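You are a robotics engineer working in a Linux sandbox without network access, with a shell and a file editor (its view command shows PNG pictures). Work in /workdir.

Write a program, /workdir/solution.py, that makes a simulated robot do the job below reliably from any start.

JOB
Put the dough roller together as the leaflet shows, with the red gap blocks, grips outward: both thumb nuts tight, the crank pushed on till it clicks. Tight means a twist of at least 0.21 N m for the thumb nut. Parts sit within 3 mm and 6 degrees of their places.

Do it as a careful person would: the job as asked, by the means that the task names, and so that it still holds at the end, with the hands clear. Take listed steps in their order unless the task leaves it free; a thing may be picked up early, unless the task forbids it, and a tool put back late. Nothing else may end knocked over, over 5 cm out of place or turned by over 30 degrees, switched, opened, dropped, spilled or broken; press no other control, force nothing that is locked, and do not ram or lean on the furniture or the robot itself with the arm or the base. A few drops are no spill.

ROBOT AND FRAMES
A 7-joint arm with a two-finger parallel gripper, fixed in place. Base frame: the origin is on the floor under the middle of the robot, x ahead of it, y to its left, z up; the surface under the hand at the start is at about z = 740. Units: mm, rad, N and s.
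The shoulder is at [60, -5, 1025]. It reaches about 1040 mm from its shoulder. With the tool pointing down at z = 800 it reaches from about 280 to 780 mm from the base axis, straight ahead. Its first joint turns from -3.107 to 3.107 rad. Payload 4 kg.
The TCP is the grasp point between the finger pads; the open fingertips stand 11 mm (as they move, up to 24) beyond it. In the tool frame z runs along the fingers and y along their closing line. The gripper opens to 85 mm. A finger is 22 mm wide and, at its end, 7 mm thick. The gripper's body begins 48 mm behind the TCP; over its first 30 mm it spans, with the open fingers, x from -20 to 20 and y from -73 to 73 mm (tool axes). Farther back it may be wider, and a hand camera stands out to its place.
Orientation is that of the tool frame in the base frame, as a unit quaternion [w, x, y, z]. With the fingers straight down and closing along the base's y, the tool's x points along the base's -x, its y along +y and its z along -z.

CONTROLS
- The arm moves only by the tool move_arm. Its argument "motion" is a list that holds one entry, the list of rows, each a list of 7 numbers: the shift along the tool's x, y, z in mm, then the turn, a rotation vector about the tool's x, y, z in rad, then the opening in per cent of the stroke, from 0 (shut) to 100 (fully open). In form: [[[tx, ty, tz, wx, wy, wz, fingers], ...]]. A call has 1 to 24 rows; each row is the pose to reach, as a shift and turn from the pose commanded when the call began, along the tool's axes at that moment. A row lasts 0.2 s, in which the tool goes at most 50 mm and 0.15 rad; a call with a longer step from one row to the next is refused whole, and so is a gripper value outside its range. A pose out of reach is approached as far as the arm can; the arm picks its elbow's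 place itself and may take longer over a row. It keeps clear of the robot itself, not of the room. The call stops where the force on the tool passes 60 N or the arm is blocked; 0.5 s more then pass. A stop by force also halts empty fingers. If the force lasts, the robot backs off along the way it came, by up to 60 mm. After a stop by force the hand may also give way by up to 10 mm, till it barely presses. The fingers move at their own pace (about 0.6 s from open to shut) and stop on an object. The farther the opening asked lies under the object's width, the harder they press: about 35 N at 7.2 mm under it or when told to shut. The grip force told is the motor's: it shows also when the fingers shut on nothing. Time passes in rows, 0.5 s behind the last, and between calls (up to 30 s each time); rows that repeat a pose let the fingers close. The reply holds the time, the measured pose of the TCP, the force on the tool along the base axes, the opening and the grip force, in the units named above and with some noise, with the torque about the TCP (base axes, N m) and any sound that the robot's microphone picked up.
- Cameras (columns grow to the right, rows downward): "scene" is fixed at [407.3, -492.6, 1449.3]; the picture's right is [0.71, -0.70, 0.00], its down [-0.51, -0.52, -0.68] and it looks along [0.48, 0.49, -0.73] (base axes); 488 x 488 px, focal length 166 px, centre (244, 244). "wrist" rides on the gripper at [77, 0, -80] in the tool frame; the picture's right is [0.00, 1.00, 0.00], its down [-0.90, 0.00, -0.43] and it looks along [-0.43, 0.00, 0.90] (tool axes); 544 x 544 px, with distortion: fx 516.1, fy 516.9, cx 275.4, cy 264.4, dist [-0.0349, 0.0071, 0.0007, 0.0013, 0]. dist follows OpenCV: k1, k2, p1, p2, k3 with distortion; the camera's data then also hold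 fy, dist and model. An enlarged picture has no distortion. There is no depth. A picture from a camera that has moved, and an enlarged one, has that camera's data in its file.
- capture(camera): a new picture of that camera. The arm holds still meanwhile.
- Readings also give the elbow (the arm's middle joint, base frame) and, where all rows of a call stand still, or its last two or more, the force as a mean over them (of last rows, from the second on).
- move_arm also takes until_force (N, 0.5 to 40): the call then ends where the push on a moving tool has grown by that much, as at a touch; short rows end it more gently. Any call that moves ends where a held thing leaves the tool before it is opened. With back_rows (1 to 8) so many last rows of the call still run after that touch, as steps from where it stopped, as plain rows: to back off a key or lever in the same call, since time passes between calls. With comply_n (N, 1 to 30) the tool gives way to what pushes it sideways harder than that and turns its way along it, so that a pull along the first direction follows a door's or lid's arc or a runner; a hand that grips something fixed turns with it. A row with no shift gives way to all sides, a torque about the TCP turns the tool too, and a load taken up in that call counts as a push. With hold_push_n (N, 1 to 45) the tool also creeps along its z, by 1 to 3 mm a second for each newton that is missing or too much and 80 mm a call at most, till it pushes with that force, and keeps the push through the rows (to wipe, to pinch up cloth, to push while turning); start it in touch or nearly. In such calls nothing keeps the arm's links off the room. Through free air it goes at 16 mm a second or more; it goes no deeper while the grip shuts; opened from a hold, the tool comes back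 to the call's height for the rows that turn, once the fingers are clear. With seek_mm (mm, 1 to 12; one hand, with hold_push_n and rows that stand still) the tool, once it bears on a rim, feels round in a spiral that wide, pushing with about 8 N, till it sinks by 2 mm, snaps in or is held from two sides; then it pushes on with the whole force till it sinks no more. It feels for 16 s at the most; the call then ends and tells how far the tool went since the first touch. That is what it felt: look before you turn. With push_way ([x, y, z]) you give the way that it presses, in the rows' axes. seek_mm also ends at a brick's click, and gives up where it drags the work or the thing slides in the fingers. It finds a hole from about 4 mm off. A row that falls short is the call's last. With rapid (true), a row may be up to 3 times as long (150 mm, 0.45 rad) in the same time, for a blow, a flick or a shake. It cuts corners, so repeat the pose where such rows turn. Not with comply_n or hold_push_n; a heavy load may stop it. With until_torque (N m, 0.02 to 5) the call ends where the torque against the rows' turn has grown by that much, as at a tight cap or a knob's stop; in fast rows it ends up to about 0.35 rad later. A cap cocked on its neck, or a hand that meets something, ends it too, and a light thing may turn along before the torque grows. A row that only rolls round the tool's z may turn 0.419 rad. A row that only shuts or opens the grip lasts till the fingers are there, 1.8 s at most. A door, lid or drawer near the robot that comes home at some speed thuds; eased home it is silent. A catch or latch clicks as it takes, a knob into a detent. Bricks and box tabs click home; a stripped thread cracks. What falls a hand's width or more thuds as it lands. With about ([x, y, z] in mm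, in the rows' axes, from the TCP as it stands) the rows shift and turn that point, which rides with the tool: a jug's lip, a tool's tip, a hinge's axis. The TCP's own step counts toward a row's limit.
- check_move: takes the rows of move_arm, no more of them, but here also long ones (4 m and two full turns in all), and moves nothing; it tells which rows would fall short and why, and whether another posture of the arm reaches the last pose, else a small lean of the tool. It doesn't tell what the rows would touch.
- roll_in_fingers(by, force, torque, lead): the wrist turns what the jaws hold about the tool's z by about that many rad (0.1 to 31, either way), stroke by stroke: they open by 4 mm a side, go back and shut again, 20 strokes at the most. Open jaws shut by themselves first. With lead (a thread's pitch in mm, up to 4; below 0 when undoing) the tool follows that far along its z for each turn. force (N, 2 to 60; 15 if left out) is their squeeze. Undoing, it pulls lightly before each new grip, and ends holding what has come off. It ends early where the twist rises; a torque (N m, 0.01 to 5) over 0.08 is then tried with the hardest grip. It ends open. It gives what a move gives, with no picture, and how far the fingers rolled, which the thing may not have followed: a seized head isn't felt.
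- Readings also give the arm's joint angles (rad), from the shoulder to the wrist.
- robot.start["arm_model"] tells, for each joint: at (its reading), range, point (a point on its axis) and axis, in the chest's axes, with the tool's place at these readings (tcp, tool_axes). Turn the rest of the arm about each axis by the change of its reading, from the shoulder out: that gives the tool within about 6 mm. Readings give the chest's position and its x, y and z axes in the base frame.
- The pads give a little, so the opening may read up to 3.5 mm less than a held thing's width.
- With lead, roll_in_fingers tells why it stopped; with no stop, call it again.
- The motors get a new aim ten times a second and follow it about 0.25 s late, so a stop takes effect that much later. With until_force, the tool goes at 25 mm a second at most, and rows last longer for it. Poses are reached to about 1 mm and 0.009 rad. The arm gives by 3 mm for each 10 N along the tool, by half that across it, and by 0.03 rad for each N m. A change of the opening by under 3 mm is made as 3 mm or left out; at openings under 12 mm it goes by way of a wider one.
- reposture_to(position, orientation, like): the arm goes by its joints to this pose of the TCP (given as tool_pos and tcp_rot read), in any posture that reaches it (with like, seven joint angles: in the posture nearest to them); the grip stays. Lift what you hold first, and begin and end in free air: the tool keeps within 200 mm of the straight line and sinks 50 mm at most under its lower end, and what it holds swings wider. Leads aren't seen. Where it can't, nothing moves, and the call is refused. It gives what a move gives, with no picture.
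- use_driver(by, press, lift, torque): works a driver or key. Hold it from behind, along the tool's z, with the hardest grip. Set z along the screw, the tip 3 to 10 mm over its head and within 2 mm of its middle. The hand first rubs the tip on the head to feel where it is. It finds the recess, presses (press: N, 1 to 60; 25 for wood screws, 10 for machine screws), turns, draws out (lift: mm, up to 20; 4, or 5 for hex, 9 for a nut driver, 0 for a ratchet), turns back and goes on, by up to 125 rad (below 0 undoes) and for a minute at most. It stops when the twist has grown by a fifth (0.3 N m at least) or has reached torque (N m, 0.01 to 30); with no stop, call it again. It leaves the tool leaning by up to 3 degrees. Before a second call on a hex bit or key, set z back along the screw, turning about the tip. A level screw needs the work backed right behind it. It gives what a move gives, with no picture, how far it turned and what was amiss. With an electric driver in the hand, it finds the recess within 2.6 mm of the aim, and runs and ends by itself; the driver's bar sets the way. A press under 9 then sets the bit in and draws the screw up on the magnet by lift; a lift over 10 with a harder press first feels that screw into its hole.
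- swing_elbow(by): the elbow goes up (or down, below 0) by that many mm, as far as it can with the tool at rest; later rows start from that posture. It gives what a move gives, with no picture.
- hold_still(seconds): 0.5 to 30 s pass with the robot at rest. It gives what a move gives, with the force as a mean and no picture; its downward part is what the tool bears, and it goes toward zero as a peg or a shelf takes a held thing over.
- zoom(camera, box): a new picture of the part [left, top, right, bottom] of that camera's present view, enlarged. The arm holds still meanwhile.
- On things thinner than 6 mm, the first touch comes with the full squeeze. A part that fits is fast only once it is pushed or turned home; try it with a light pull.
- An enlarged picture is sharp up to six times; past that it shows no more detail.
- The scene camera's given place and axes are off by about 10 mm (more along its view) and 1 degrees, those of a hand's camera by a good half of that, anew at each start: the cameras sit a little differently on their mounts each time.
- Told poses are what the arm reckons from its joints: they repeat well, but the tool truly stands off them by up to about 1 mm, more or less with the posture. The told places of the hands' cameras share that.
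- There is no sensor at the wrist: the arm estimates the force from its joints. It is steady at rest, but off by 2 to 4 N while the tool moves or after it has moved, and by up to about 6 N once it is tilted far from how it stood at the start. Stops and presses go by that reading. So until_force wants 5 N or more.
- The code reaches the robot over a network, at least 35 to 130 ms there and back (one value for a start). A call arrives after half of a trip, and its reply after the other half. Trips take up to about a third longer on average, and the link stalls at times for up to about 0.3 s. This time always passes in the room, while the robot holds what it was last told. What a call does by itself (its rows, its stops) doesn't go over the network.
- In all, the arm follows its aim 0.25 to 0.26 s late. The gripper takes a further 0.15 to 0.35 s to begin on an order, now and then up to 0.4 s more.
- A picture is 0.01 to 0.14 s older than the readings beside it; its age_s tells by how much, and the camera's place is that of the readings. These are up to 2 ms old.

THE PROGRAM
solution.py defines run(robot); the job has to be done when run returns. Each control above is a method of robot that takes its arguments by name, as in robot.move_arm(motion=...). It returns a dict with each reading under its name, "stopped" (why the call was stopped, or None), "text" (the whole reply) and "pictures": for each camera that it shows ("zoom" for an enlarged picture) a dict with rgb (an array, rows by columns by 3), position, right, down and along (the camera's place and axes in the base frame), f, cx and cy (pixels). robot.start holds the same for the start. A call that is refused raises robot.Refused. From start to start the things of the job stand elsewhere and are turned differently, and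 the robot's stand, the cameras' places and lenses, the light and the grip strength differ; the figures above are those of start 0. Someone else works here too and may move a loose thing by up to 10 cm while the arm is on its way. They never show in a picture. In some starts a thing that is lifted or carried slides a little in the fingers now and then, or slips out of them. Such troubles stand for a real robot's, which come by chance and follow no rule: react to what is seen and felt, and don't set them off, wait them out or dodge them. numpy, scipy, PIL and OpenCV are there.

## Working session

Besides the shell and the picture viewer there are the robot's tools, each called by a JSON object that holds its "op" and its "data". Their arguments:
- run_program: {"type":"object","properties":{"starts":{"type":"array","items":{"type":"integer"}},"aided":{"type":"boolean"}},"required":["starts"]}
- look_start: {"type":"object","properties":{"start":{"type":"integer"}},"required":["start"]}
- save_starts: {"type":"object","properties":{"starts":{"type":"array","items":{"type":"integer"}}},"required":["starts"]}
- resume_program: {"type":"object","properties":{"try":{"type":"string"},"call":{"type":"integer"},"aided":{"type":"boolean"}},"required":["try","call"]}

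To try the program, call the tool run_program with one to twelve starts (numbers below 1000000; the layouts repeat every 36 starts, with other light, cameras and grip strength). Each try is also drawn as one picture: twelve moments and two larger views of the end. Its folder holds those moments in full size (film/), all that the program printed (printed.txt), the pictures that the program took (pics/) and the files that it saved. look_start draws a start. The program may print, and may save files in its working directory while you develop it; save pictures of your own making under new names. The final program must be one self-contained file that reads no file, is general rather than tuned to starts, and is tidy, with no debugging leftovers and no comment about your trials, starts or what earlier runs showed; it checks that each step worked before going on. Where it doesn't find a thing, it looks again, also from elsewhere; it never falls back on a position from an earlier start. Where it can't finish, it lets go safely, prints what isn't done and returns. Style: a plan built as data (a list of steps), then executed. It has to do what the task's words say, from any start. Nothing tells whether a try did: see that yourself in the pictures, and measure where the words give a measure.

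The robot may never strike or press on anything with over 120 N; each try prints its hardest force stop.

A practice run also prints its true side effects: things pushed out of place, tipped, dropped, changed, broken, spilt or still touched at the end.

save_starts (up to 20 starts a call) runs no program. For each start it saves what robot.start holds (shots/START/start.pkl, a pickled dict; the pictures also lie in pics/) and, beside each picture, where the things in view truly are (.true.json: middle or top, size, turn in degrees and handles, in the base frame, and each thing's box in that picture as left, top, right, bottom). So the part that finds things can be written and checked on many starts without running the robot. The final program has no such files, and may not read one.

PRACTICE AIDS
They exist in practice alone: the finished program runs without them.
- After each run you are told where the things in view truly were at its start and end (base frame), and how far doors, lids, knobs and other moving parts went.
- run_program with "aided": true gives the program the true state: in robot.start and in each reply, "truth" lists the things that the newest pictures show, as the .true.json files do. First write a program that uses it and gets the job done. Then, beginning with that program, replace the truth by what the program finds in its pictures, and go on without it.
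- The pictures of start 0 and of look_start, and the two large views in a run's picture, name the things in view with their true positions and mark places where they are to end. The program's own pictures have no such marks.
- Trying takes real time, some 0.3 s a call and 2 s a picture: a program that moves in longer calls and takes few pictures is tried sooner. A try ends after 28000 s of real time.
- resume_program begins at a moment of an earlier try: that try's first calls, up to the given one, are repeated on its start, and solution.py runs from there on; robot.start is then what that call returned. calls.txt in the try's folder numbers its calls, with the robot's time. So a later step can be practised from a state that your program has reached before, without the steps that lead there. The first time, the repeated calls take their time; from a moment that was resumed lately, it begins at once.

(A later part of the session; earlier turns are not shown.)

View /workdir/dev/sheet_wrist0.png

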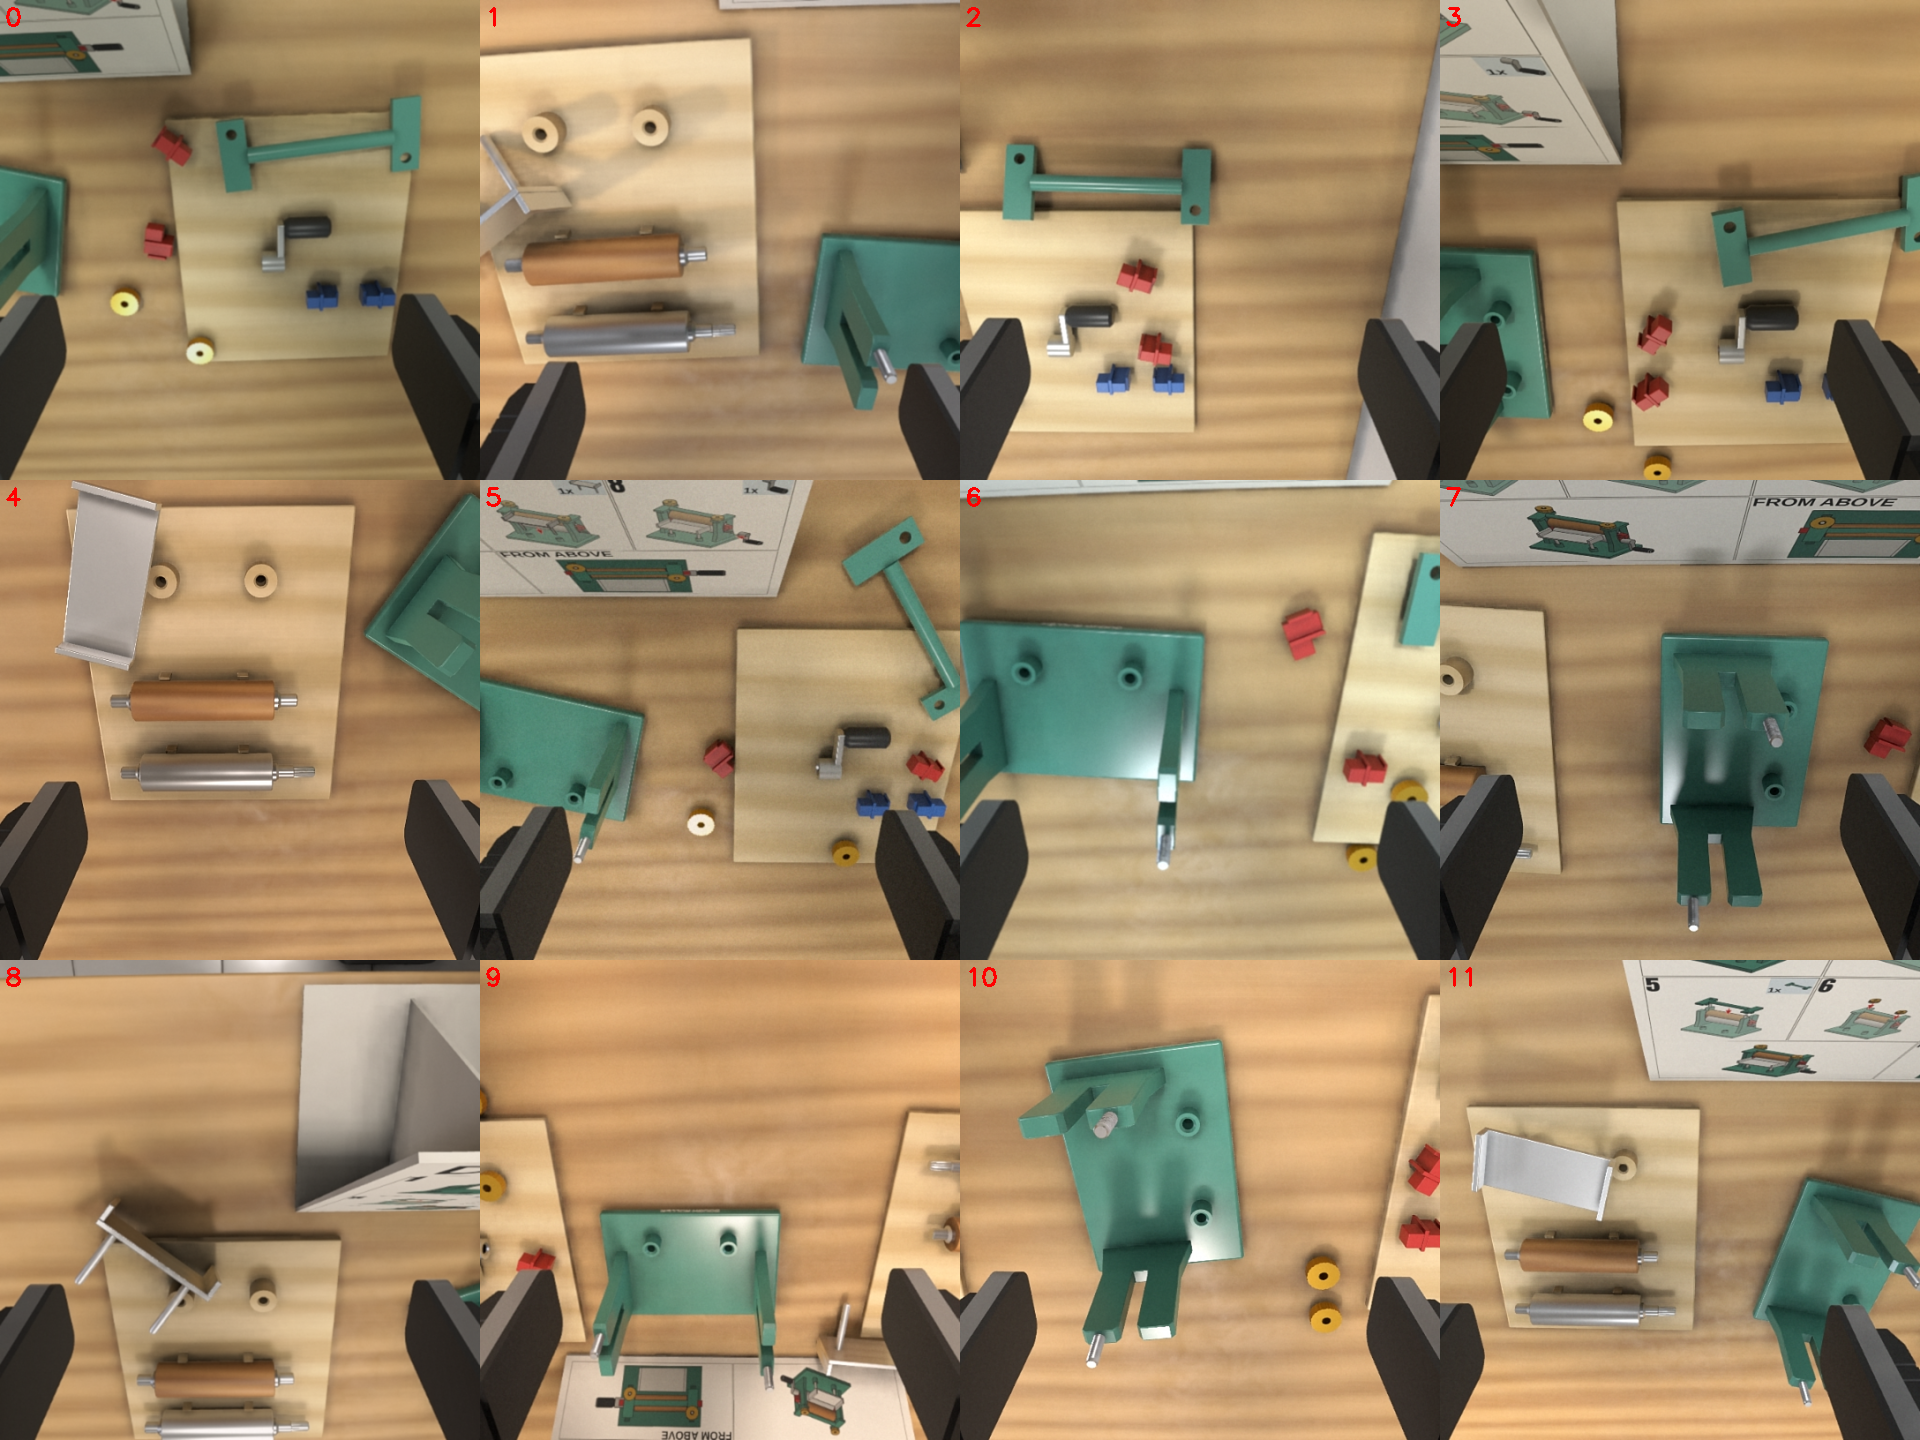

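View /workdir/dev/sheet_scene0.png

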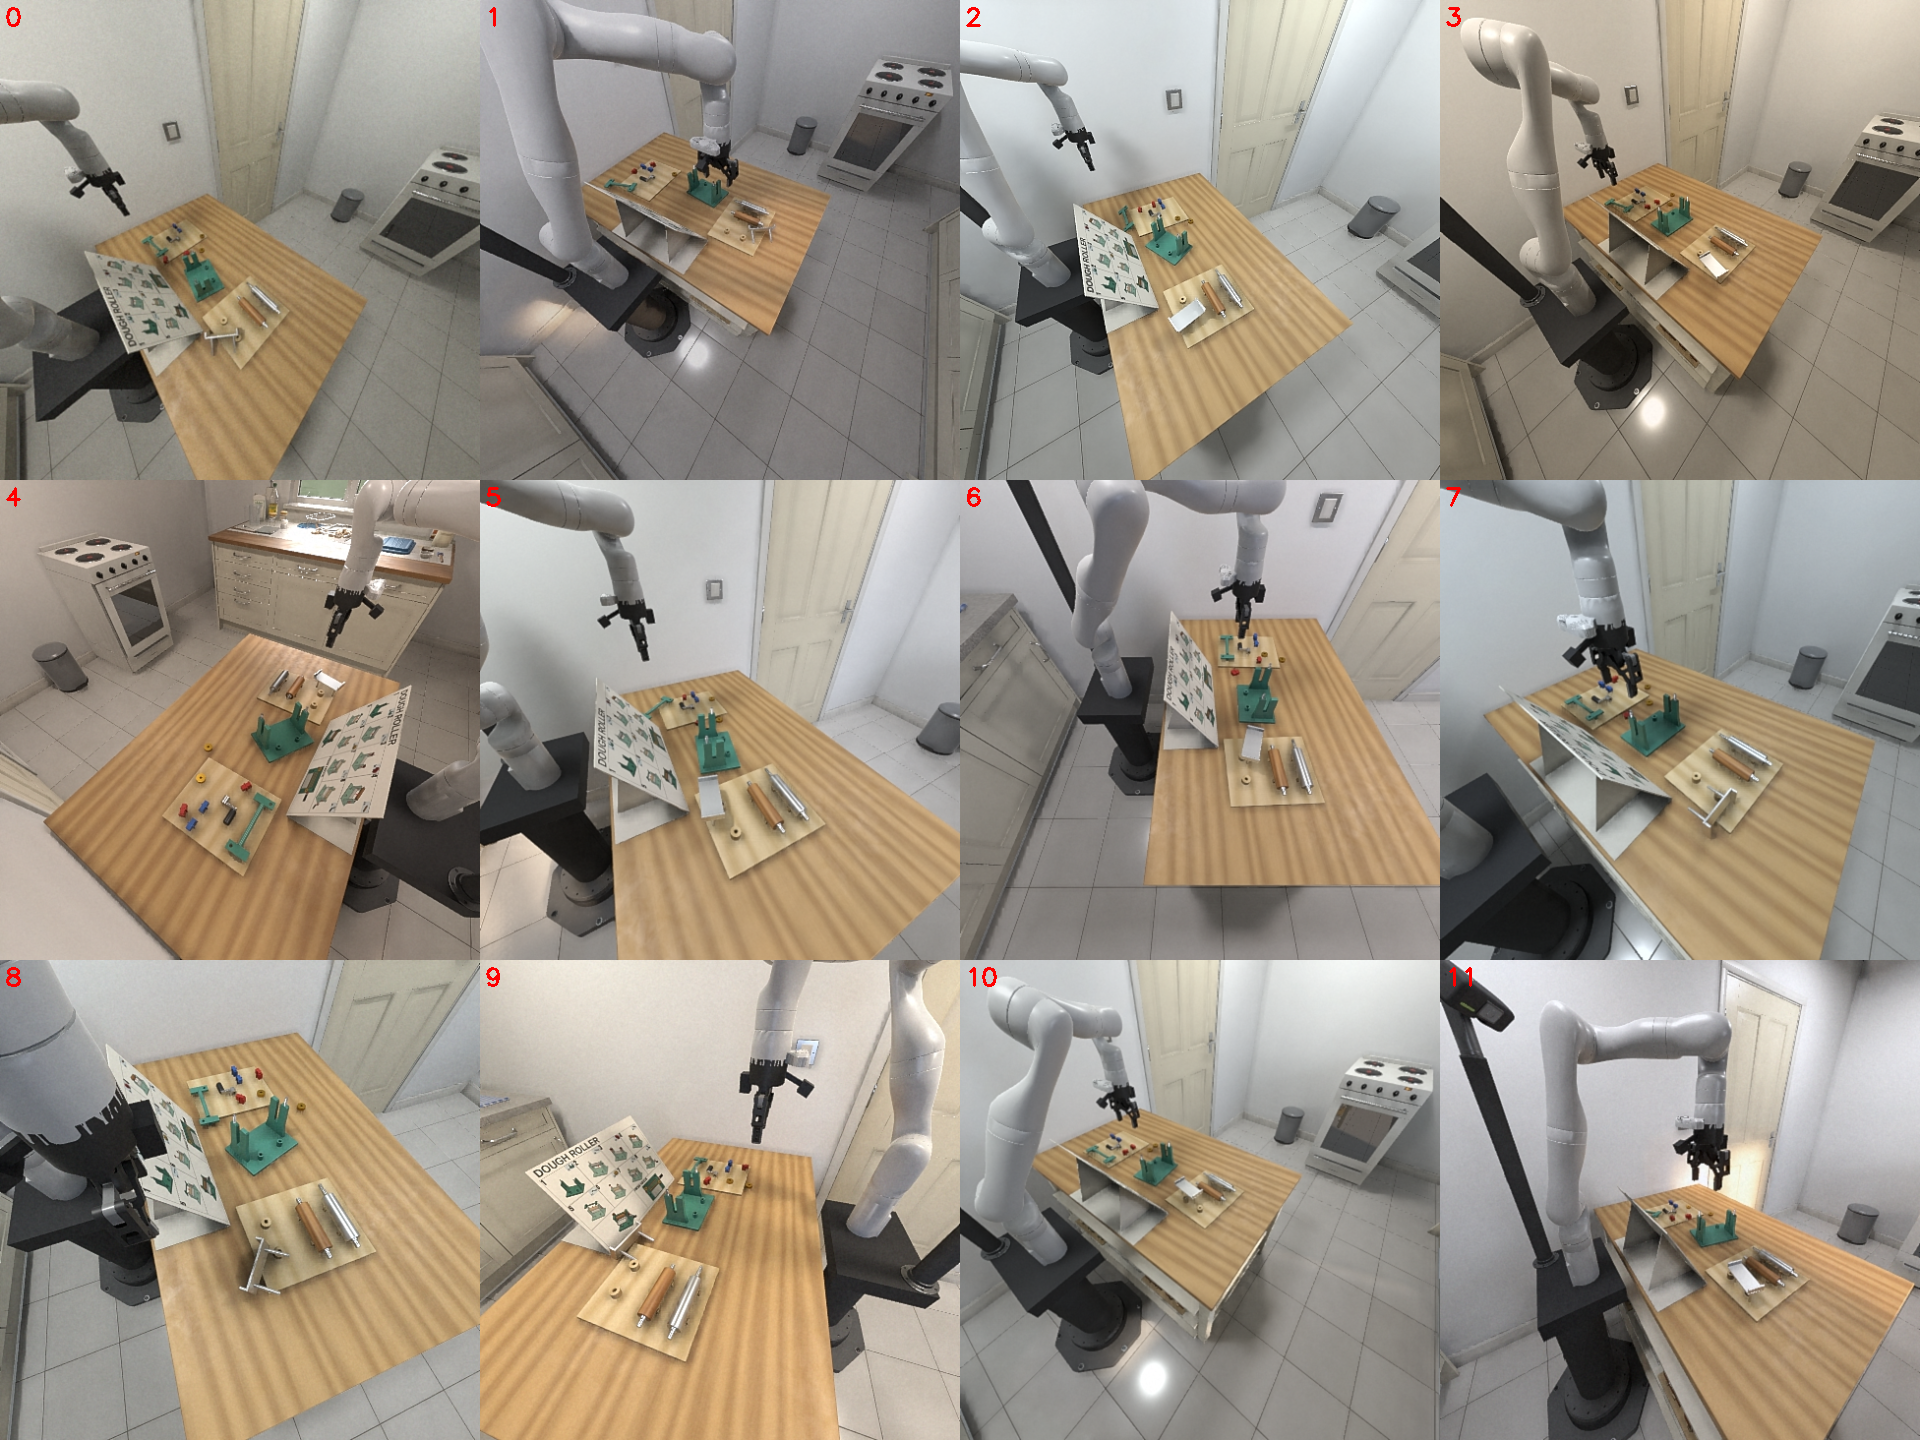

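```bash
cd /workdir; cat > dev/tab.py <<'E'
import json,collections
T=collections.defaultdict(list)
for s in range(36):
    th={}
    for cam in ['scene','wrist']:
        for t in json.load(open(f'shots/{s}/pics/000_{cam}.true.json'))['things']:
            th[(t['name'],tuple(t['centre']))]=t
    for t in th.values(): T[t['name']].append((s,t))
for n,l in T.items():
    print(n,len(l),set(tuple(t['size']) for s,t in l), set(k for s,t in l for k in t))
    print('; '.join(f"{s}:{[int(x) for x in t['centre']]} y{int(t['yaw'])} t{t['tilt']}".replace(', ',',') for s,t in l))
E
python3 dev/tab.py
```

```text
dough roller frame 36 {(190.0, 135.0, 146.0)} {'box', 'size', 'name', 'yaw', 'tilt', 'centre', 'foot_top_z'}
0:[535,-82,813] y77 t0; 1:[649,-39,813] y86 t0; 2:[538,-65,813] y-64 t0; 3:[617,70,813] y177 t0; 4:[528,7,813] y-122 t0; 5:[613,-135,813] y76 t0; 6:[612,-80,813] y-93 t0; 7:[602,-52,813] y178 t0; 8:[627,-52,813] y21 t0; 9:[661,84,813] y-90 t0; 10:[608,31,813] y-173 t0; 11:[610,-66,813] y166 t0; 12:[687,-74,813] y-86 t0; 13:[562,182,813] y-63 t0; 14:[547,-48,813] y-8 t0; 15:[730,-48,813] y145 t0; 16:[647,-102,813] y178 t0; 17:[537,-68,813] y-150 t0; 18:[645,9,813] y105 t0; 19:[624,-82,813] y-165 t0; 20:[640,5,813] y84 t0; 21:[593,31,813] y-134 t0; 22:[688,-54,813] y-173 t0; 23:[574,-123,813] y-113 t0; 24:[635,97,813] y12 t0; 25:[671,-56,813] y-103 t0; 26:[612,-46,813] y-81 t0; 27:[681,-55,813] y85 t0; 28:[542,-79,813] y76 t0; 29:[568,-10,813] y143 t0; 30:[583,-16,813] y-83 t0; 31:[662,-58,813] y-85 t0; 32:[627,-88,813] y-150 t0; 33:[585,-99,813] y-166 t0; 34:[632,158,813] y157 t0; 35:[581,-73,813] y-87 t0
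steel roller 36 {(36.0, 36.0, 186.0)} {'box', 'size', 'name', 'yaw', 'tilt', 'centre', 'foot_top_z'}
0:[664,-340,768] y0 t90; 1:[664,-294,768] y3 t90; 2:[664,-387,768] y0 t90; 3:[710,-230,768] y-2 t90; 4:[664,-240,768] y0 t90; 5:[714,-390,768] y0 t90; 6:[713,-352,768] y2 t90; 7:[711,-340,768] y-4 t90; 8:[714,-340,768] y0 t90; 9:[538,409,768] y178 t90; 10:[713,-273,768] y-4 t90; 11:[661,-340,768] y-1 t90; 12:[715,-397,768] y-2 t90; 13:[538,469,768] y-180 t90; 14:[659,-348,768] y-1 t90; 15:[759,-320,768] y-1 t90; 16:[665,-372,768] y-2 t90; 17:[662,-327,768] y3 t90; 18:[664,-240,768] y0 t90; 19:[705,-311,768] y-1 t90; 20:[658,-306,768] y0 t90; 21:[538,305,768] y-179 t90; 22:[755,-314,768] y2 t90; 23:[713,-417,768] y5 t90; 24:[588,328,768] y177 t90; 25:[713,-359,768] y4 t90; 26:[764,-290,768] y0 t90; 27:[713,-349,768] y0 t90; 28:[664,-386,768] y1 t90; 29:[665,-317,768] y-6 t90; 30:[664,-296,768] y-1 t90; 31:[714,-340,768] y0 t90; 32:[714,-340,768] y0 t90; 33:[660,-380,768] y3 t90; 34:[665,-113,768] y0 t90; 35:[714,-340,768] y0 t90
wooden roller 36 {(36.0, 36.0, 166.0)} {'box', 'size', 'name', 'yaw', 'tilt', 'centre', 'foot_top_z'}
0:[589,-350,768] y0 t90; 1:[590,-308,768] y4 t90; 2:[589,-398,768] y0 t90; 3:[635,-238,768] y-2 t90; 4:[589,-250,768] y0 t90; 5:[639,-400,768] y0 t90; 6:[639,-365,768] y2 t90; 7:[635,-345,768] y-4 t90; 8:[639,-350,768] y0 t90; 9:[613,416,768] y178 t90; 10:[637,-278,768] y-4 t90; 11:[586,-349,768] y-1 t90; 12:[640,-404,768] y-2 t90; 13:[613,479,768] y-180 t90; 14:[584,-356,768] y-1 t90; 15:[684,-329,768] y-1 t90; 16:[590,-379,768] y-2 t90; 17:[587,-340,768] y3 t90; 18:[589,-250,768] y0 t90; 19:[630,-320,768] y-1 t90; 20:[583,-316,768] y0 t90; 21:[613,316,768] y-179 t90; 22:[681,-327,768] y2 t90; 23:[639,-433,768] y5 t90; 24:[663,334,768] y177 t90; 25:[639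,-374,768] y4 t90; 26:[689,-300,768] y0 t90; 27:[638,-359,768] y0 t90; 28:[589,-398,768] y1 t90; 29:[590,-319,768] y-6 t90; 30:[589,-305,768] y-1 t90; 31:[639,-350,768] y0 t90; 32:[639,-350,768] y0 t90; 33:[585,-394,768] y3 t90; 34:[590,-123,768] y0 t90; 35:[639,-350,768] y0 t90
feed table 36 {(116.0, 54.0, 78.0)} {'box', 'size', 'name', 'yaw', 'tilt', 'centre', 'foot_top_z'}
0:[437,-354,770] y-38 t68; 1:[545,-407,768] y-53 t67; 2:[470,-425,789] y-170 t0; 3:[485,-284,789] y76 t0; 4:[476,-309,789] y-15 t0; 5:[506,-345,789] y-106 t0; 6:[560,-301,789] y-107 t0; 7:[485,-368,775] y178 t85; 8:[491,-410,784] y51 t110; 9:[754,297,762] y-97 t77; 10:[556,-220,789] y81 t0; 11:[468,-360,789] y-105 t0; 12:[513,-449,775] y-149 t85; 13:[717,441,789] y-93 t0; 14:[480,-344,789] y89 t0; 15:[605,-245,789] y-65 t0; 16:[512,-437,789] y-90 t0; 17:[443,-335,774] y14 t63; 18:[483,-282,789] y-83 t0; 19:[540,-414,770] y49 t75; 20:[424,-319,765] y164 t65; 21:[737,346,768] y18 t67; 22:[581,-309,789] y6 t0; 23:[541,-455,789] y170 t0; 24:[803,367,775] y105 t42; 25:[534,-404,789] y12 t0; 26:[544,-348,775] y-58 t44; 27:[518,-419,789] y23 t0; 28:[431,-463,764] y55 t67; 29:[493,-360,789] y-5 t0; 30:[454,-332,774] y-19 t82; 31:[523,-253,775] y109 t83; 32:[445,-355,762] y54 t77; 33:[442,-290,762] y88 t77; 34:[490,-57,789] y46 t0; 35:[443,-419,762] y126 t77
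red gap block 66 {(32.0, 20.0, 28.0)} {'box', 'size', 'name', 'yaw', 'tilt', 'centre', 'foot_top_z'}
0:[454,133,764] y53 t0; 0:[555,111,750] y170 t90; 1:[548,403,764] y-164 t0; 2:[489,243,764] y-111 t0; 2:[573,256,764] y79 t0; 3:[597,244,764] y146 t0; 3:[666,237,764] y128 t0; 4:[542,244,764] y63 t0; 4:[659,401,764] y-69 t0; 5:[617,51,750] y44 t90; 5:[617,256,764] y-112 t0; 6:[661,154,764] y-93 t0; 6:[549,95,750] y22 t90; 7:[602,85,750] y-22 t90; 7:[722,311,764] y7 t0; 8:[633,159,764] y135 t0; 8:[745,269,764] y96 t0; 9:[514,-239,764] y-169 t0; 9:[647,-82,764] y-111 t0; 10:[658,257,764] y-90 t0; 10:[600,251,764] y-25 t0; 11:[592,111,764] y161 t0; 11:[511,140,764] y-90 t0; 12:[586,273,764] y105 t0; 12:[592,114,764] y35 t0; 13:[611,1,764] y-96 t0; 13:[768,3,764] y110 t0; 15:[656,163,764] y69 t0; 15:[686,107,754] y121 t0; 16:[480,53,756] y-67 t90; 16:[662,255,764] y137 t0; 17:[565,146,764] y-90 t0; 17:[522,131,764] y89 t0; 18:[573,395,764] y13 t0; 18:[666,407,764] y-105 t0; 19:[594,148,764] y-34 t0; 20:[571,178,764] y-37 t0; 20:[540,382,764] y-171 t0; 21:[626,-400,764] y-31 t0; 21:[620,-233,764] y-50 t0; 22:[550,76,750] y-160 t90; 22:[757,308,764] y-80 t0; 23:[594,91,764] y10 t0; 23:[709,280,764] y-97 t0; 24:[649,-149,764] y-149 t0; 24:[635,-210,764] y-90 t0; 25:[499,85,750] y155 t90; 25:[659,135,764] y-123 t0; 26:[608,361,764] y29 t0; 26:[646,151,750] y46 t90; 27:[620,302,764] y-132 t0; 27:[597,156,764] y-129 t0; 28:[686,234,764] y159 t0; 28:[446,133,764] y-83 t0; 30:[656,354,764] y130 t0; 30:[572,333,764] y96 t0; 31:[575,94,750] y-105 t90; 31:[665,210,764] y90 t0; 32:[574,100,753] y-95 t40; 32:[597,175,764] y23 t0; 33:[559,56,764] y-142 t0; 33:[540,273,764] y151 t0; 34:[574,378,764] y-24 t0; 34:[669,544,764] y-144 t0; 35:[670,164,764] y-173 t0; 35:[576,79,750] y171 t90
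top bridge 35 {(174.0, 64.0, 30.0)} {'box', 'size', 'name', 'yaw', 'tilt', 'centre', 'foot_top_z'}
0:[452,262,765] y-83 t0; 1:[427,382,760] y-74 t4; 2:[404,223,755] y88 t29; 3:[500,380,760] y-80 t4; 4:[472,330,765] y90 t0; 5:[472,228,760] y-145 t4; 6:[523,250,765] y87 t0; 7:[513,236,765] y89 t0; 8:[506,175,760] y88 t4; 9:[732,-165,765] y-90 t0; 10:[507,335,765] y90 t0; 11:[426,286,760] y118 t4; 12:[522,180,765] y90 t0; 13:[750,-149,760] y93 t4; 14:[468,197,765] y89 t0; 15:[572,230,765] y90 t0; 16:[473,201,765] y93 t0; 17:[463,217,765] y92 t0; 18:[472,330,765] y90 t0; 20:[472,280,765] y90 t0; 21:[725,-302,765] y-90 t0; 22:[563,232,765] y88 t0; 23:[522,180,765] y90 t0; 24:[790,-217,765] y-95 t0; 25:[476,256,760] y54 t4; 26:[542,319,765] y-90 t0; 27:[475,245,760] y139 t4; 28:[425,275,760] y119 t4; 29:[461,372,760] y100 t4; 30:[469,255,765] y91 t0; 31:[522,230,765] y90 t0; 32:[509,341,760] y6 t4; 33:[462,170,765] y91 t0; 34:[429,519,760] y-100 t4; 35:[522,230,765] y90 t0
thumb nut 59 {(30.0, 30.0, 15.0)} {'box', 'size', 'name', 'yaw', 'tilt', 'centre', 'foot_top_z'}
0:[687,147,757] y-149 t0; 0:[628,68,747] y101 t0; 3:[716,181,747] y24 t0; 3:[796,239,747] y-38 t0; 4:[734,184,747] y-34 t0; 4:[680,294,757] y-43 t0; 5:[736,192,757] y-97 t0; 5:[701,28,747] y122 t0; 6:[774,175,747] y86 t0; 6:[695,202,757] y164 t0; 7:[786,169,747] y138 t0; 7:[708,78,747] y-119 t0; 8:[824,66,747] y-18 t0; 8:[714,168,757] y-159 t0; 9:[558,-115,757] y-104 t0; 9:[475,-121,747] y149 t0; 10:[762,192,747] y175 t0; 10:[710,183,747] y39 t0; 11:[728,88,747] y-167 t0; 13:[546,27,757] y-19 t0; 13:[453,-4,747] y73 t0; 14:[775,131,747] y57 t0; 15:[846,157,747] y-55 t0; 15:[750,146,757] y142 t0; 16:[632,129,757] y178 t0; 16:[688,11,747] y-102 t0; 17:[654,231,757] y-176 t0; 17:[743,118,747] y111 t0; 18:[634,167,747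] y105 t0; 18:[706,197,747] y47 t0; 19:[814,75,747] y48 t0; 19:[712,73,747] y-72 t0; 20:[755,120,747] y-128 t0; 20:[630,172,757] y7 t0; 21:[562,-197,757] y146 t0; 21:[506,-127,747] y-12 t0; 22:[726,63,747] y176 t0; 22:[757,113,757] y-14 t0; 23:[805,24,747] y98 t0; 23:[687,70,757] y-73 t0; 24:[552,-243,757] y-20 t0; 24:[490,-95,747] y69 t0; 25:[805,143,747] y-130 t0; 25:[681,185,757] y80 t0; 26:[775,110,747] y-13 t0; 26:[739,229,757] y-21 t0; 27:[817,81,747] y-121 t0; 27:[707,134,757] y12 t0; 28:[690,67,757] y80 t0; 28:[646,118,757] y-102 t0; 30:[650,183,757] y25 t0; 30:[693,293,757] y-119 t0; 31:[749,235,757] y74 t0; 32:[817,165,747] y-14 t0; 32:[750,114,752] y18 t44; 33:[761,87,747] y129 t0; 33:[643,77,757] y49 t0; 34:[772,327,747] y-136 t0; 34:[701,318,747] y-125 t0
roller crank 36 {(59.0, 22.0, 67.0)} {'box', 'size', 'name', 'yaw', 'tilt', 'centre', 'foot_top_z'}
0:[554,247,761] y-178 t90; 1:[552,306,761] y-177 t90; 2:[555,183,761] y180 t90; 3:[605,333,761] y180 t90; 4:[554,333,761] y180 t90; 5:[605,183,761] y180 t90; 6:[606,250,761] y177 t90; 7:[596,239,761] y179 t90; 8:[605,233,761] y180 t90; 9:[650,-169,761] y0 t90; 10:[598,350,761] y180 t90; 11:[544,228,761] y180 t90; 12:[604,183,761] y180 t90; 13:[646,-83,761] y0 t90; 14:[556,218,761] y178 t90; 15:[655,233,761] y180 t90; 16:[555,208,761] y-177 t90; 17:[546,224,761] y-178 t90; 18:[554,333,761] y180 t90; 19:[605,233,761] y180 t90; 20:[555,283,761] y180 t90; 21:[643,-305,761] y0 t90; 22:[646,233,761] y178 t90; 23:[605,183,761] y180 t90; 24:[696,-233,761] y0 t90; 25:[605,233,761] y180 t90; 26:[655,283,761] y180 t90; 27:[604,233,761] y-180 t90; 28:[550,193,761] y176 t90; 29:[556,294,761] y-176 t90; 30:[551,260,761] y-179 t90; 31:[605,233,761] y180 t90; 32:[596,245,761] y178 t90; 33:[545,175,761] y-179 t90; 34:[555,483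,761] y180 t90; 35:[604,233,761] y180 t90
crank board 16 {(230.0, 280.0, 10.0)} {'box', 'size', 'name', 'yaw', 'tilt', 'centre', 'foot_top_z'}
0:[570,244,745] y92 t0; 2:[570,180,745] y90 t0; 3:[620,330,745] y90 t0; 5:[620,180,745] y90 t0; 6:[621,245,745] y87 t0; 10:[613,347,745] y90 t0; 15:[670,230,745] y90 t0; 18:[570,330,745] y90 t0; 20:[570,280,745] y90 t0; 21:[627,-302,745] y-90 t0; 23:[620,180,745] y90 t0; 25:[620,230,745] y90 t0; 27:[620,230,745] y90 t0; 28:[565,188,745] y86 t0; 30:[567,257,745] y91 t0; 32:[612,241,745] y88 t0
dough roller leaflet 31 {(420.0, 193.0, 265.0)} {'box', 'size', 'name', 'yaw', 'tilt', 'centre', 'foot_top_z'}
0:[305,-63,873] y92 t0; 1:[302,-9,873] y92 t0; 3:[352,12,873] y89 t0; 4:[305,40,873] y90 t0; 5:[355,-110,873] y90 t0; 6:[355,-69,873] y92 t0; 7:[355,-60,873] y90 t0; 8:[355,-60,873] y90 t0; 10:[347,5,873] y90 t0; 11:[305,-60,873] y90 t0; 12:[355,-110,873] y90 t0; 14:[305,-60,873] y90 t0; 15:[407,45,873] y92 t0; 16:[306,-102,873] y91 t0; 17:[305,-60,873] y90 t0; 18:[305,40,873] y90 t0; 19:[351,-71,873] y91 t0; 20:[304,15,873] y92 t0; 22:[405,-60,873] y90 t0; 23:[355,-110,873] y90 t0; 25:[355,-60,873] y90 t0; 26:[405,-23,873] y88 t0; 27:[358,-127,873] y88 t0; 28:[299,-114,873] y89 t0; 29:[299,-7,873] y91 t0; 30:[309,20,873] y90 t0; 31:[351,-90,873] y89 t0; 32:[355,-60,873] y90 t0; 33:[304,-205,873] y89 t0; 34:[313,165,873] y91 t0; 35:[362,-76,873] y91 t0
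blue gap block 28 {(32.0, 20.0, 26.0)} {'box', 'size', 'name', 'yaw', 'tilt', 'centre', 'foot_top_z'}
0:[614,277,763] y-88 t0; 0:[612,334,763] y92 t0; 2:[615,269,763] y90 t0; 2:[615,211,763] y-90 t0; 3:[665,361,763] y-90 t0; 3:[665,419,763] y90 t0; 5:[665,211,763] y-90 t0; 5:[665,269,763] y90 t0; 6:[670,332,763] y87 t0; 15:[715,261,763] y-90 t0; 15:[715,319,763] y90 t0; 18:[615,361,763] y-90 t0; 18:[615,419,763] y90 t0; 20:[615,311,763] y-90 t0; 20:[615,369,763] y90 t0; 21:[582,-333,763] y90 t0; 21:[582,-390,763] y-90 t0; 23:[665,211,763] y-90 t0; 23:[665,269,763] y90 t0; 25:[665,261,763] y-90 t0; 25:[665,319,763] y90 t0; 27:[665,261,763] y-90 t0; 28:[612,216,763] y-94 t0; 28:[616,274,763] y86 t0; 30:[611,289,763] y-89 t0; 30:[610,347,763] y91 t0; 32:[658,270,763] y-92 t0; 32:[660,328,763] y88 t0
roller board 17 {(230.0, 280.0, 30.0)} {'box', 'size', 'name', 'yaw', 'tilt', 'centre', 'foot_top_z'}
1:[570,-300,755] y93 t0; 4:[570,-240,755] y90 t0; 7:[617,-333,755] y86 t0; 8:[620,-340,755] y90 t0; 10:[619,-266,755] y86 t0; 11:[567,-338,755] y89 t0; 12:[621,-393,755] y88 t0; 14:[565,-346,755] y89 t0; 16:[571,-369,755] y88 t0; 17:[568,-331,755] y93 t0; 19:[611,-310,755] y89 t0; 22:[661,-318,755] y92 t0; 24:[681,322,755] y-93 t0; 29:[572,-307,755] y84 t0; 31:[620,-340,755] y90 t0; 33:[566,-385,755] y93 t0; 35:[620,-340,755] y90 t0
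```

```bash
cd /workdir; cat > solution.py <<'E'
import numpy as np
def run(robot):
    print([m for m in dir(robot) if not m.startswith('_')])
    for t in robot.start['truth']: print(t)
    for box in ([35,150,215,330],[35,150,125,240],[110,150,200,240],[60,215,150,305],[125,190,215,280]):
        r=robot.zoom(camera='scene',box=box)
    print(r['text']); print({k:v for k,v in r['pictures']['zoom'].items() if k!='rgb'}, r['pictures']['zoom']['rgb'].shape)
E
```

```text
(no output)
```

{"op": "run_program", "data": {"starts": [9], "aided": true}}

```text
start 9: the program ran to its end; ended at 0 s after 5 calls; force stops 0; side effects: none; picture: runs/004_start9/film.png
truly, at the start (base frame, mm): dough roller frame middle [661.0, 84.0, 813.0], turned -90.0 degrees; steel roller middle [538.0, 409.0, 768.0], turned 178.0 degrees; wooden roller middle [613.0, 416.0, 768.0], turned 178.0 degrees; feed table middle [754.0, 297.0, 762.0], turned -97.0 degrees; red gap block middle [514.0, -239.0, 764.0], turned -169.0 degrees; red gap block middle [647.0, -82.0, 764.0], turned -111.0 degrees; top bridge middle [732.0, -165.0, 765.0], turned -90.0 degrees; thumb nut middle [558.0, -115.0, 757.0], turned -104.0 degrees; thumb nut middle [475.0, -121.0, 747.0], turned 149.0 degrees; roller crank middle [650.0, -169.0, 761.0], turned 0.0 degrees
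truly, at the end (base frame, mm): dough roller frame middle [661.0, 84.0, 813.0], turned -90.0 degrees; steel roller middle [538.0, 409.0, 768.0], turned 178.0 degrees; wooden roller middle [613.0, 416.0, 768.0], turned 178.0 degrees; feed table middle [754.0, 297.0, 762.0], turned -97.0 degrees; red gap block middle [514.0, -239.0, 764.0], turned -169.0 degrees; red gap block middle [647.0, -82.0, 764.0], turned -111.0 degrees; top bridge middle [732.0, -165.0, 765.0], turned -90.0 degrees; thumb nut middle [558.0, -115.0, 757.0], turned -104.0 degrees; thumb nut middle [475.0, -121.0, 747.0], turned 149.0 degrees; roller crank middle [650.0, -169.0, 761.0], turned 0.0 degrees
['Refused', 'start']
{'name': 'dough roller frame', 'centre': [661.0, 84.0, 813.0], 'size': [190.0, 135.0, 146.0], 'yaw': -90.0, 'tilt': 0, 'foot_top_z': [740.0, 886.0]}
{'name': 'steel roller', 'centre': [538.0, 409.0, 768.0], 'size': [36.0, 36.0, 186.0], 'yaw': 178.0, 'tilt': 90, 'foot_top_z': [749.0, 787.0]}
{'name': 'wooden roller', 'centre': [613.0, 416.0, 768.0], 'size': [36.0, 36.0, 166.0], 'yaw': 178.0, 'tilt': 90, 'foot_top_z': [749.0, 787.0]}
{'name': 'feed table', 'centre': [754.0, 297.0, 762.0], 'size': [116.0, 54.0, 78.0], 'yaw': -97.0, 'tilt': 77, 'foot_top_z': [727.0, 797.0]}
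{'name': 'red gap block', 'centre': [514.0, -239.0, 764.0], 'size': [32.0, 20.0, 28.0], 'yaw': -169.0, 'tilt': 0, 'foot_top_z': [750.0, 778.0]}
{'name': 'red gap block', 'centre': [647.0, -82.0, 764.0], 'size': [32.0, 20.0, 28.0], 'yaw': -111.0, 'tilt': 0, 'foot_top_z': [750.0, 778.0]}
{'name': 'top bridge', 'centre': [732.0, -165.0, 765.0], 'size': [174.0, 64.0, 30.0], 'yaw': -90.0, 'tilt': 0, 'foot_top_z': [750.0, 779.0]}
{'name': 'thumb nut', 'centre': [558.0, -115.0, 757.0], 'size': [30.0, 30.0, 15.0], 'yaw': -104.0, 'tilt': 0, 'foot_top_z': [750.0, 765.0]}
{'name': 'thumb nut', 'centre': [475.0, -121.0, 747.0], 'size': [30.0, 30.0, 15.0], 'yaw': 149.0, 'tilt': 0, 'foot_top_z': [740.0, 755.0]}
{'name': 'roller crank', 'centre': [650.0, -169.0, 761.0], 'size': [59.0, 22.0, 67.0], 'yaw': 0.0, 'tilt': 90, 'foot_top_z': [750.0, 772.0]}
5.42 times; it has an f, cx and cy of its own
{'position': array([ 403.3,  638.8, 1290.2]), 'right': array([-0.9589, -0.2837,  0.    ]), 'down': array([-0.1816,  0.6139, -0.7682]), 'along': array([ 0.2179, -0.7366, -0.6402]), 'f': 1187.2, 'cx': 645.2, 'cy': 292.8, 'age_s': 0.034} (488, 488, 3)
```

```bash
cd /workdir; ls -R runs/004_start9; cat runs/004_start9/calls.txt
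```

```text
runs/004_start9:
calls.txt
film
film.png
pics
printed.txt
solution.py

runs/004_start9/film:
00_0s.png
01_0s.png
02_0s.png
03_0s.png
04_0s.png
05_0s.png
06_0s.png
07_0s.png
08_0s.png
09_0s.png
10_0s.png
11_0s.png

runs/004_start9/pics:
000_scene.json
000_scene.png
000_wrist.json
000_wrist.png
001_zoom.json
001_zoom.png
002_zoom.json
002_zoom.png
003_zoom.json
003_zoom.png
004_zoom.json
004_zoom.png
005_zoom.json
005_zoom.png
1 0.1 s zoom
2 0.2 s zoom
3 0.2 s zoom
4 0.3 s zoom
5 0.4 s zoom
```

View /workdir/runs/004_start9/film.png

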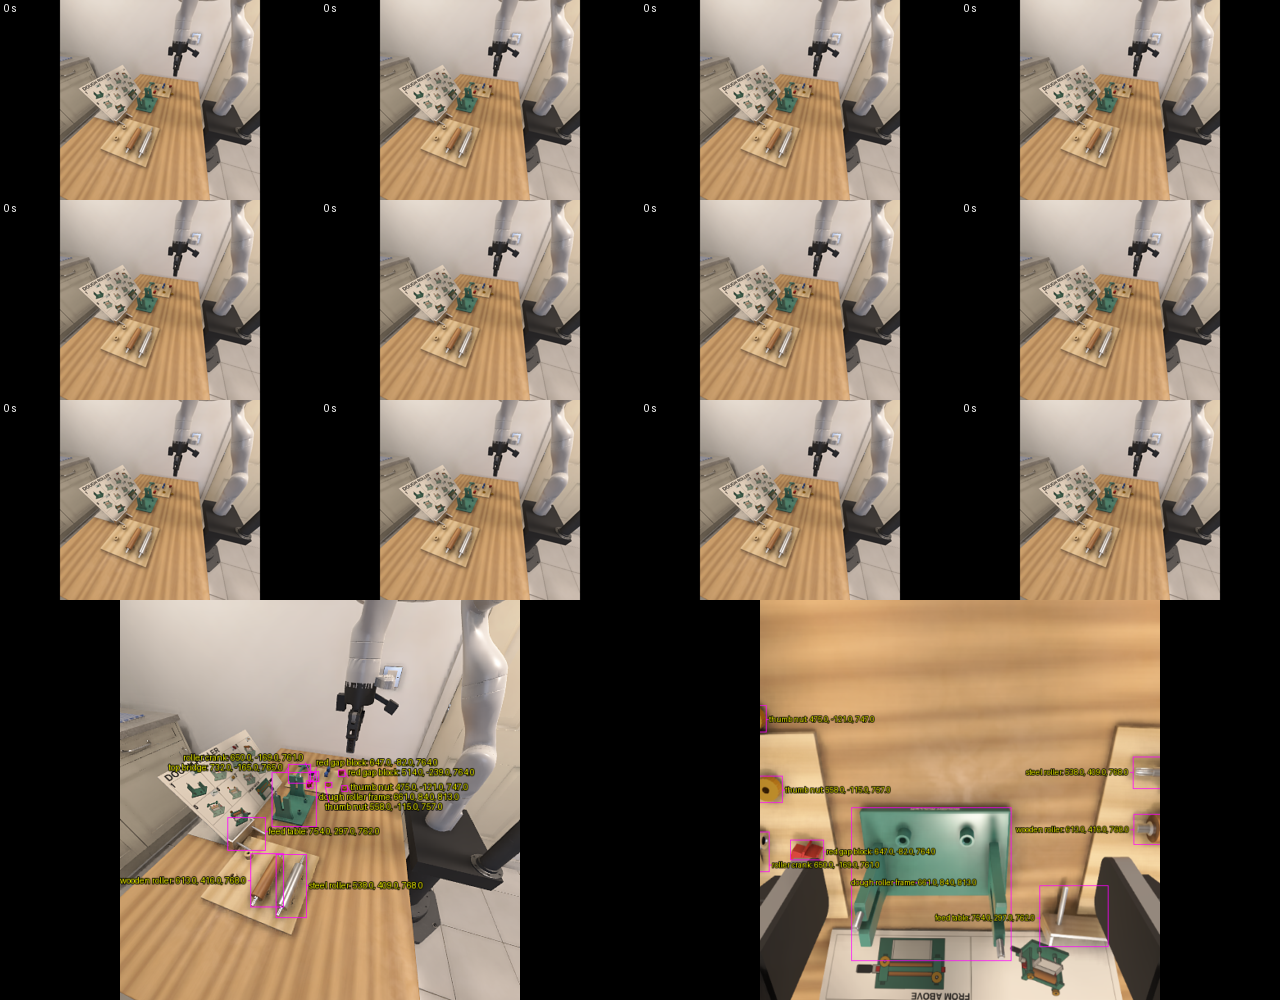

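```bash
cd /workdir; cat > dev/base0.py <<'E'
import numpy as np, cv2, pickle
from scipy.spatial.transform import Rotation as Rot
def q2R(q): return Rot.from_quat([q[1],q[2],q[3],q[0]]).as_matrix()
def R2q(R):
    x,y,z,w=Rot.from_matrix(R).as_quat(); return [w,x,y,z]
def unit(v): v=np.array(v,float); return v/np.linalg.norm(v)
def Rz(a): return Rot.from_rotvec([0,0,a]).as_matrix()
def Ry(a): return Rot.from_rotvec([0,a,0]).as_matrix()
def Rx(a): return Rot.from_rotvec([a,0,0]).as_matrix()
DOWN=np.diag([-1.,1,-1])
CAMP=np.array([77.,0,-80]); CAMA=unit([-0.431,0,0.902])
class Arm:
    def __init__(s,robot):
        s.r=robot; s.last=robot.start; s.p=np.array(robot.start['tool_pos']); s.R=q2R(robot.start['tcp_rot']); s.g=100; s.log=[]
    def goto(s,p=None,R=None,g=None,step=45,rstep=0.14,**kw):
        p=s.p if p is None else np.array(p,float); R=s.R if R is None else R; g=s.g if g is None else g
        while True:
            d=s.R.T@(p-s.p); w=Rot.from_matrix(s.R.T@R).as_rotvec()
            n=max(1,int(np.ceil(max(np.linalg.norm(d)/step,np.linalg.norm(w)/rstep))))
            m=min(n,24)
            rows=[[*(d*k/n),*(w*k/n),g] for k in range(1,m+1)]
            r=s.r.move_arm(motion=[[[float(x) for x in q] for q in rows]],**kw); s.last=r; s.g=g
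            s.p=s.p+s.R@d*m/n; s.R=s.R@Rot.from_rotvec(w*m/n).as_matrix()
            if r['stopped']:
                print('STOP',r['text']); s.p=np.array(r['tool_pos']); s.R=q2R(r['tcp_rot']); return r
            if m==n: return r
    def look(s,target,R,dist):
        return s.goto(np.array(target)-R@CAMA*dist-R@CAMP,R)
    def cap(s,cam='wrist',box=None):
        r=s.r.capture(camera=cam) if box is None else s.r.zoom(camera=cam,box=box)
        s.log.append(r); return r
    def save(s,name='log.pkl'): pickle.dump([dict(r) for r in s.log],open(name,'wb'))
E
cat dev/base0.py > solution.py; cat >> solution.py <<'E'
def run(robot):
    a=Arm(robot)
    R=Ry(-0.6)@DOWN
    r=a.look([880,60,870],R,430); print(r['text'], r['pictures'].keys(), a.p)
    r=a.cap(); print(r['text'])
    for b in ([0,60,272,332],[272,60,544,332],[0,200,272,472],[272,200,544,472]): a.cap('wrist',b)
    print(r['truth'][-3:])
    a.save()
E
```

```text
(no output)
```

{"op": "run_program", "data": {"starts": [9], "aided": true}}

```text
start 9: the program ran to its end; ended at 2 s after 6 calls; force stops 0; side effects: none; picture: runs/005_start9/film.png
truly, at the start (base frame, mm): dough roller frame middle [661.0, 84.0, 813.0], turned -90.0 degrees; steel roller middle [538.0, 409.0, 768.0], turned 178.0 degrees; wooden roller middle [613.0, 416.0, 768.0], turned 178.0 degrees; feed table middle [754.0, 297.0, 762.0], turned -97.0 degrees; red gap block middle [514.0, -239.0, 764.0], turned -169.0 degrees; red gap block middle [647.0, -82.0, 764.0], turned -111.0 degrees; top bridge middle [732.0, -165.0, 765.0], turned -90.0 degrees; thumb nut middle [558.0, -115.0, 757.0], turned -104.0 degrees; thumb nut middle [475.0, -121.0, 747.0], turned 149.0 degrees; roller crank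 middle [650.0, -169.0, 761.0], turned 0.0 degrees
truly, at the end (base frame, mm): dough roller frame middle [661.0, 84.0, 813.0], turned -90.0 degrees; steel roller middle [538.0, 409.0, 768.0], turned 178.0 degrees; wooden roller middle [613.0, 416.0, 768.0], turned 178.0 degrees; feed table middle [754.0, 297.0, 762.0], turned -97.0 degrees; red gap block middle [514.0, -239.0, 764.0], turned -169.0 degrees; red gap block middle [647.0, -82.0, 764.0], turned -111.0 degrees; top bridge middle [732.0, -165.0, 765.0], turned -90.0 degrees; thumb nut middle [558.0, -115.0, 757.0], turned -104.0 degrees; thumb nut middle [475.0, -121.0, 747.0], turned 149.0 degrees; roller crank middle [650.0, -169.0, 761.0], turned 0.0 degrees; dough roller leaflet middle [899.0, 129.0, 873.0], turned -91.0 degrees; crank board middle [634.0, -165.0, 745.0], turned -90.0 degrees; blue gap block middle [589.0, -197.0, 763.0], turned 90.0 degrees; blue gap block middle [590.0, -255.0, 763.0], turned -90.0 degrees
time_s: 1.6
tool_pos: [617.0, 59.3, 1062.9]
tcp_rot: [0.292, 0.0, 0.956, 0.001]
wrist_force: [-1.1, 1.1, 1.0]
moment: [-0.27, -0.01, -0.24]
gripper_width: 85.2
finger_force: 0.0
joint angles: [-0.552, 0.374, -0.96, 1.693, 0.71, 0.744, 2.44]
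elbow: [181.7, -85.0, 1417.9]
joints allow a turn about the tool's z of: [6.283, -0.873]
chest position: [0.1, -0.0, 1024.7]
chest axes: [[1.0, 0.0, 0.0], [0.0, 1.0, 0.0], [0.0, 0.0, 1.0]] dict_keys([]) [ 616.64240687   60.         1062.98854742]
taken
[{'name': 'crank board', 'centre': [634.0, -165.0, 745.0], 'size': [230.0, 280.0, 10.0], 'yaw': -90.0, 'tilt': 0, 'foot_top_z': [740.0, 750.0]}, {'name': 'blue gap block', 'centre': [589.0, -197.0, 763.0], 'size': [32.0, 20.0, 26.0], 'yaw': 90.0, 'tilt': 0, 'foot_top_z': [750.0, 775.0]}, {'name': 'blue gap block', 'centre': [590.0, -255.0, 763.0], 'size': [32.0, 20.0, 26.0], 'yaw': -90.0, 'tilt': 0, 'foot_top_z': [750.0, 775.0]}]
```

```bash
cd /workdir; cat > dev/mont.py <<'E'
import sys, numpy as np, cv2
# mont.py out cols size [r] files
out=sys.argv[1]; cols=int(sys.argv[2]); size=int(sys.argv[3]); fs=sys.argv[4:]
rot=fs[0]=='r'
if rot: fs=fs[1:]
ims=[]
for f in fs:
    im=cv2.imread(f)
    if rot: im=im[::-1,::-1].copy()
    im=cv2.resize(im,(size,size),interpolation=cv2.INTER_AREA if size<im.shape[0] else cv2.INTER_CUBIC)
    lab=f.split('/'); lab=(lab[-3][-8:] if len(lab)>2 else '')+' '+lab[-1][:-4]
    cv2.putText(im,lab,(3,14),0,0.45,(255,0,255),1); ims.append(im)
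while len(ims)%cols: ims.append(np.zeros_like(ims[0]))
cv2.imwrite(out,np.vstack([np.hstack(ims[i:i+cols]) for i in range(0,len(ims),cols)]))
E
ls runs/005_start9; ls runs/005_start9/pics; python3 dev/mont.py dev/m.png 3 544 r runs/005_start9/pics/00[1-5]*.png
```

```text
calls.txt
film
film.png
log.pkl
pics
printed.txt
solution.py
000_scene.json
000_scene.png
000_wrist.json
000_wrist.png
002_wrist.json
002_wrist.png
003_zoom.json
003_zoom.png
004_zoom.json
004_zoom.png
005_zoom.json
005_zoom.png
006_zoom.json
006_zoom.png
```

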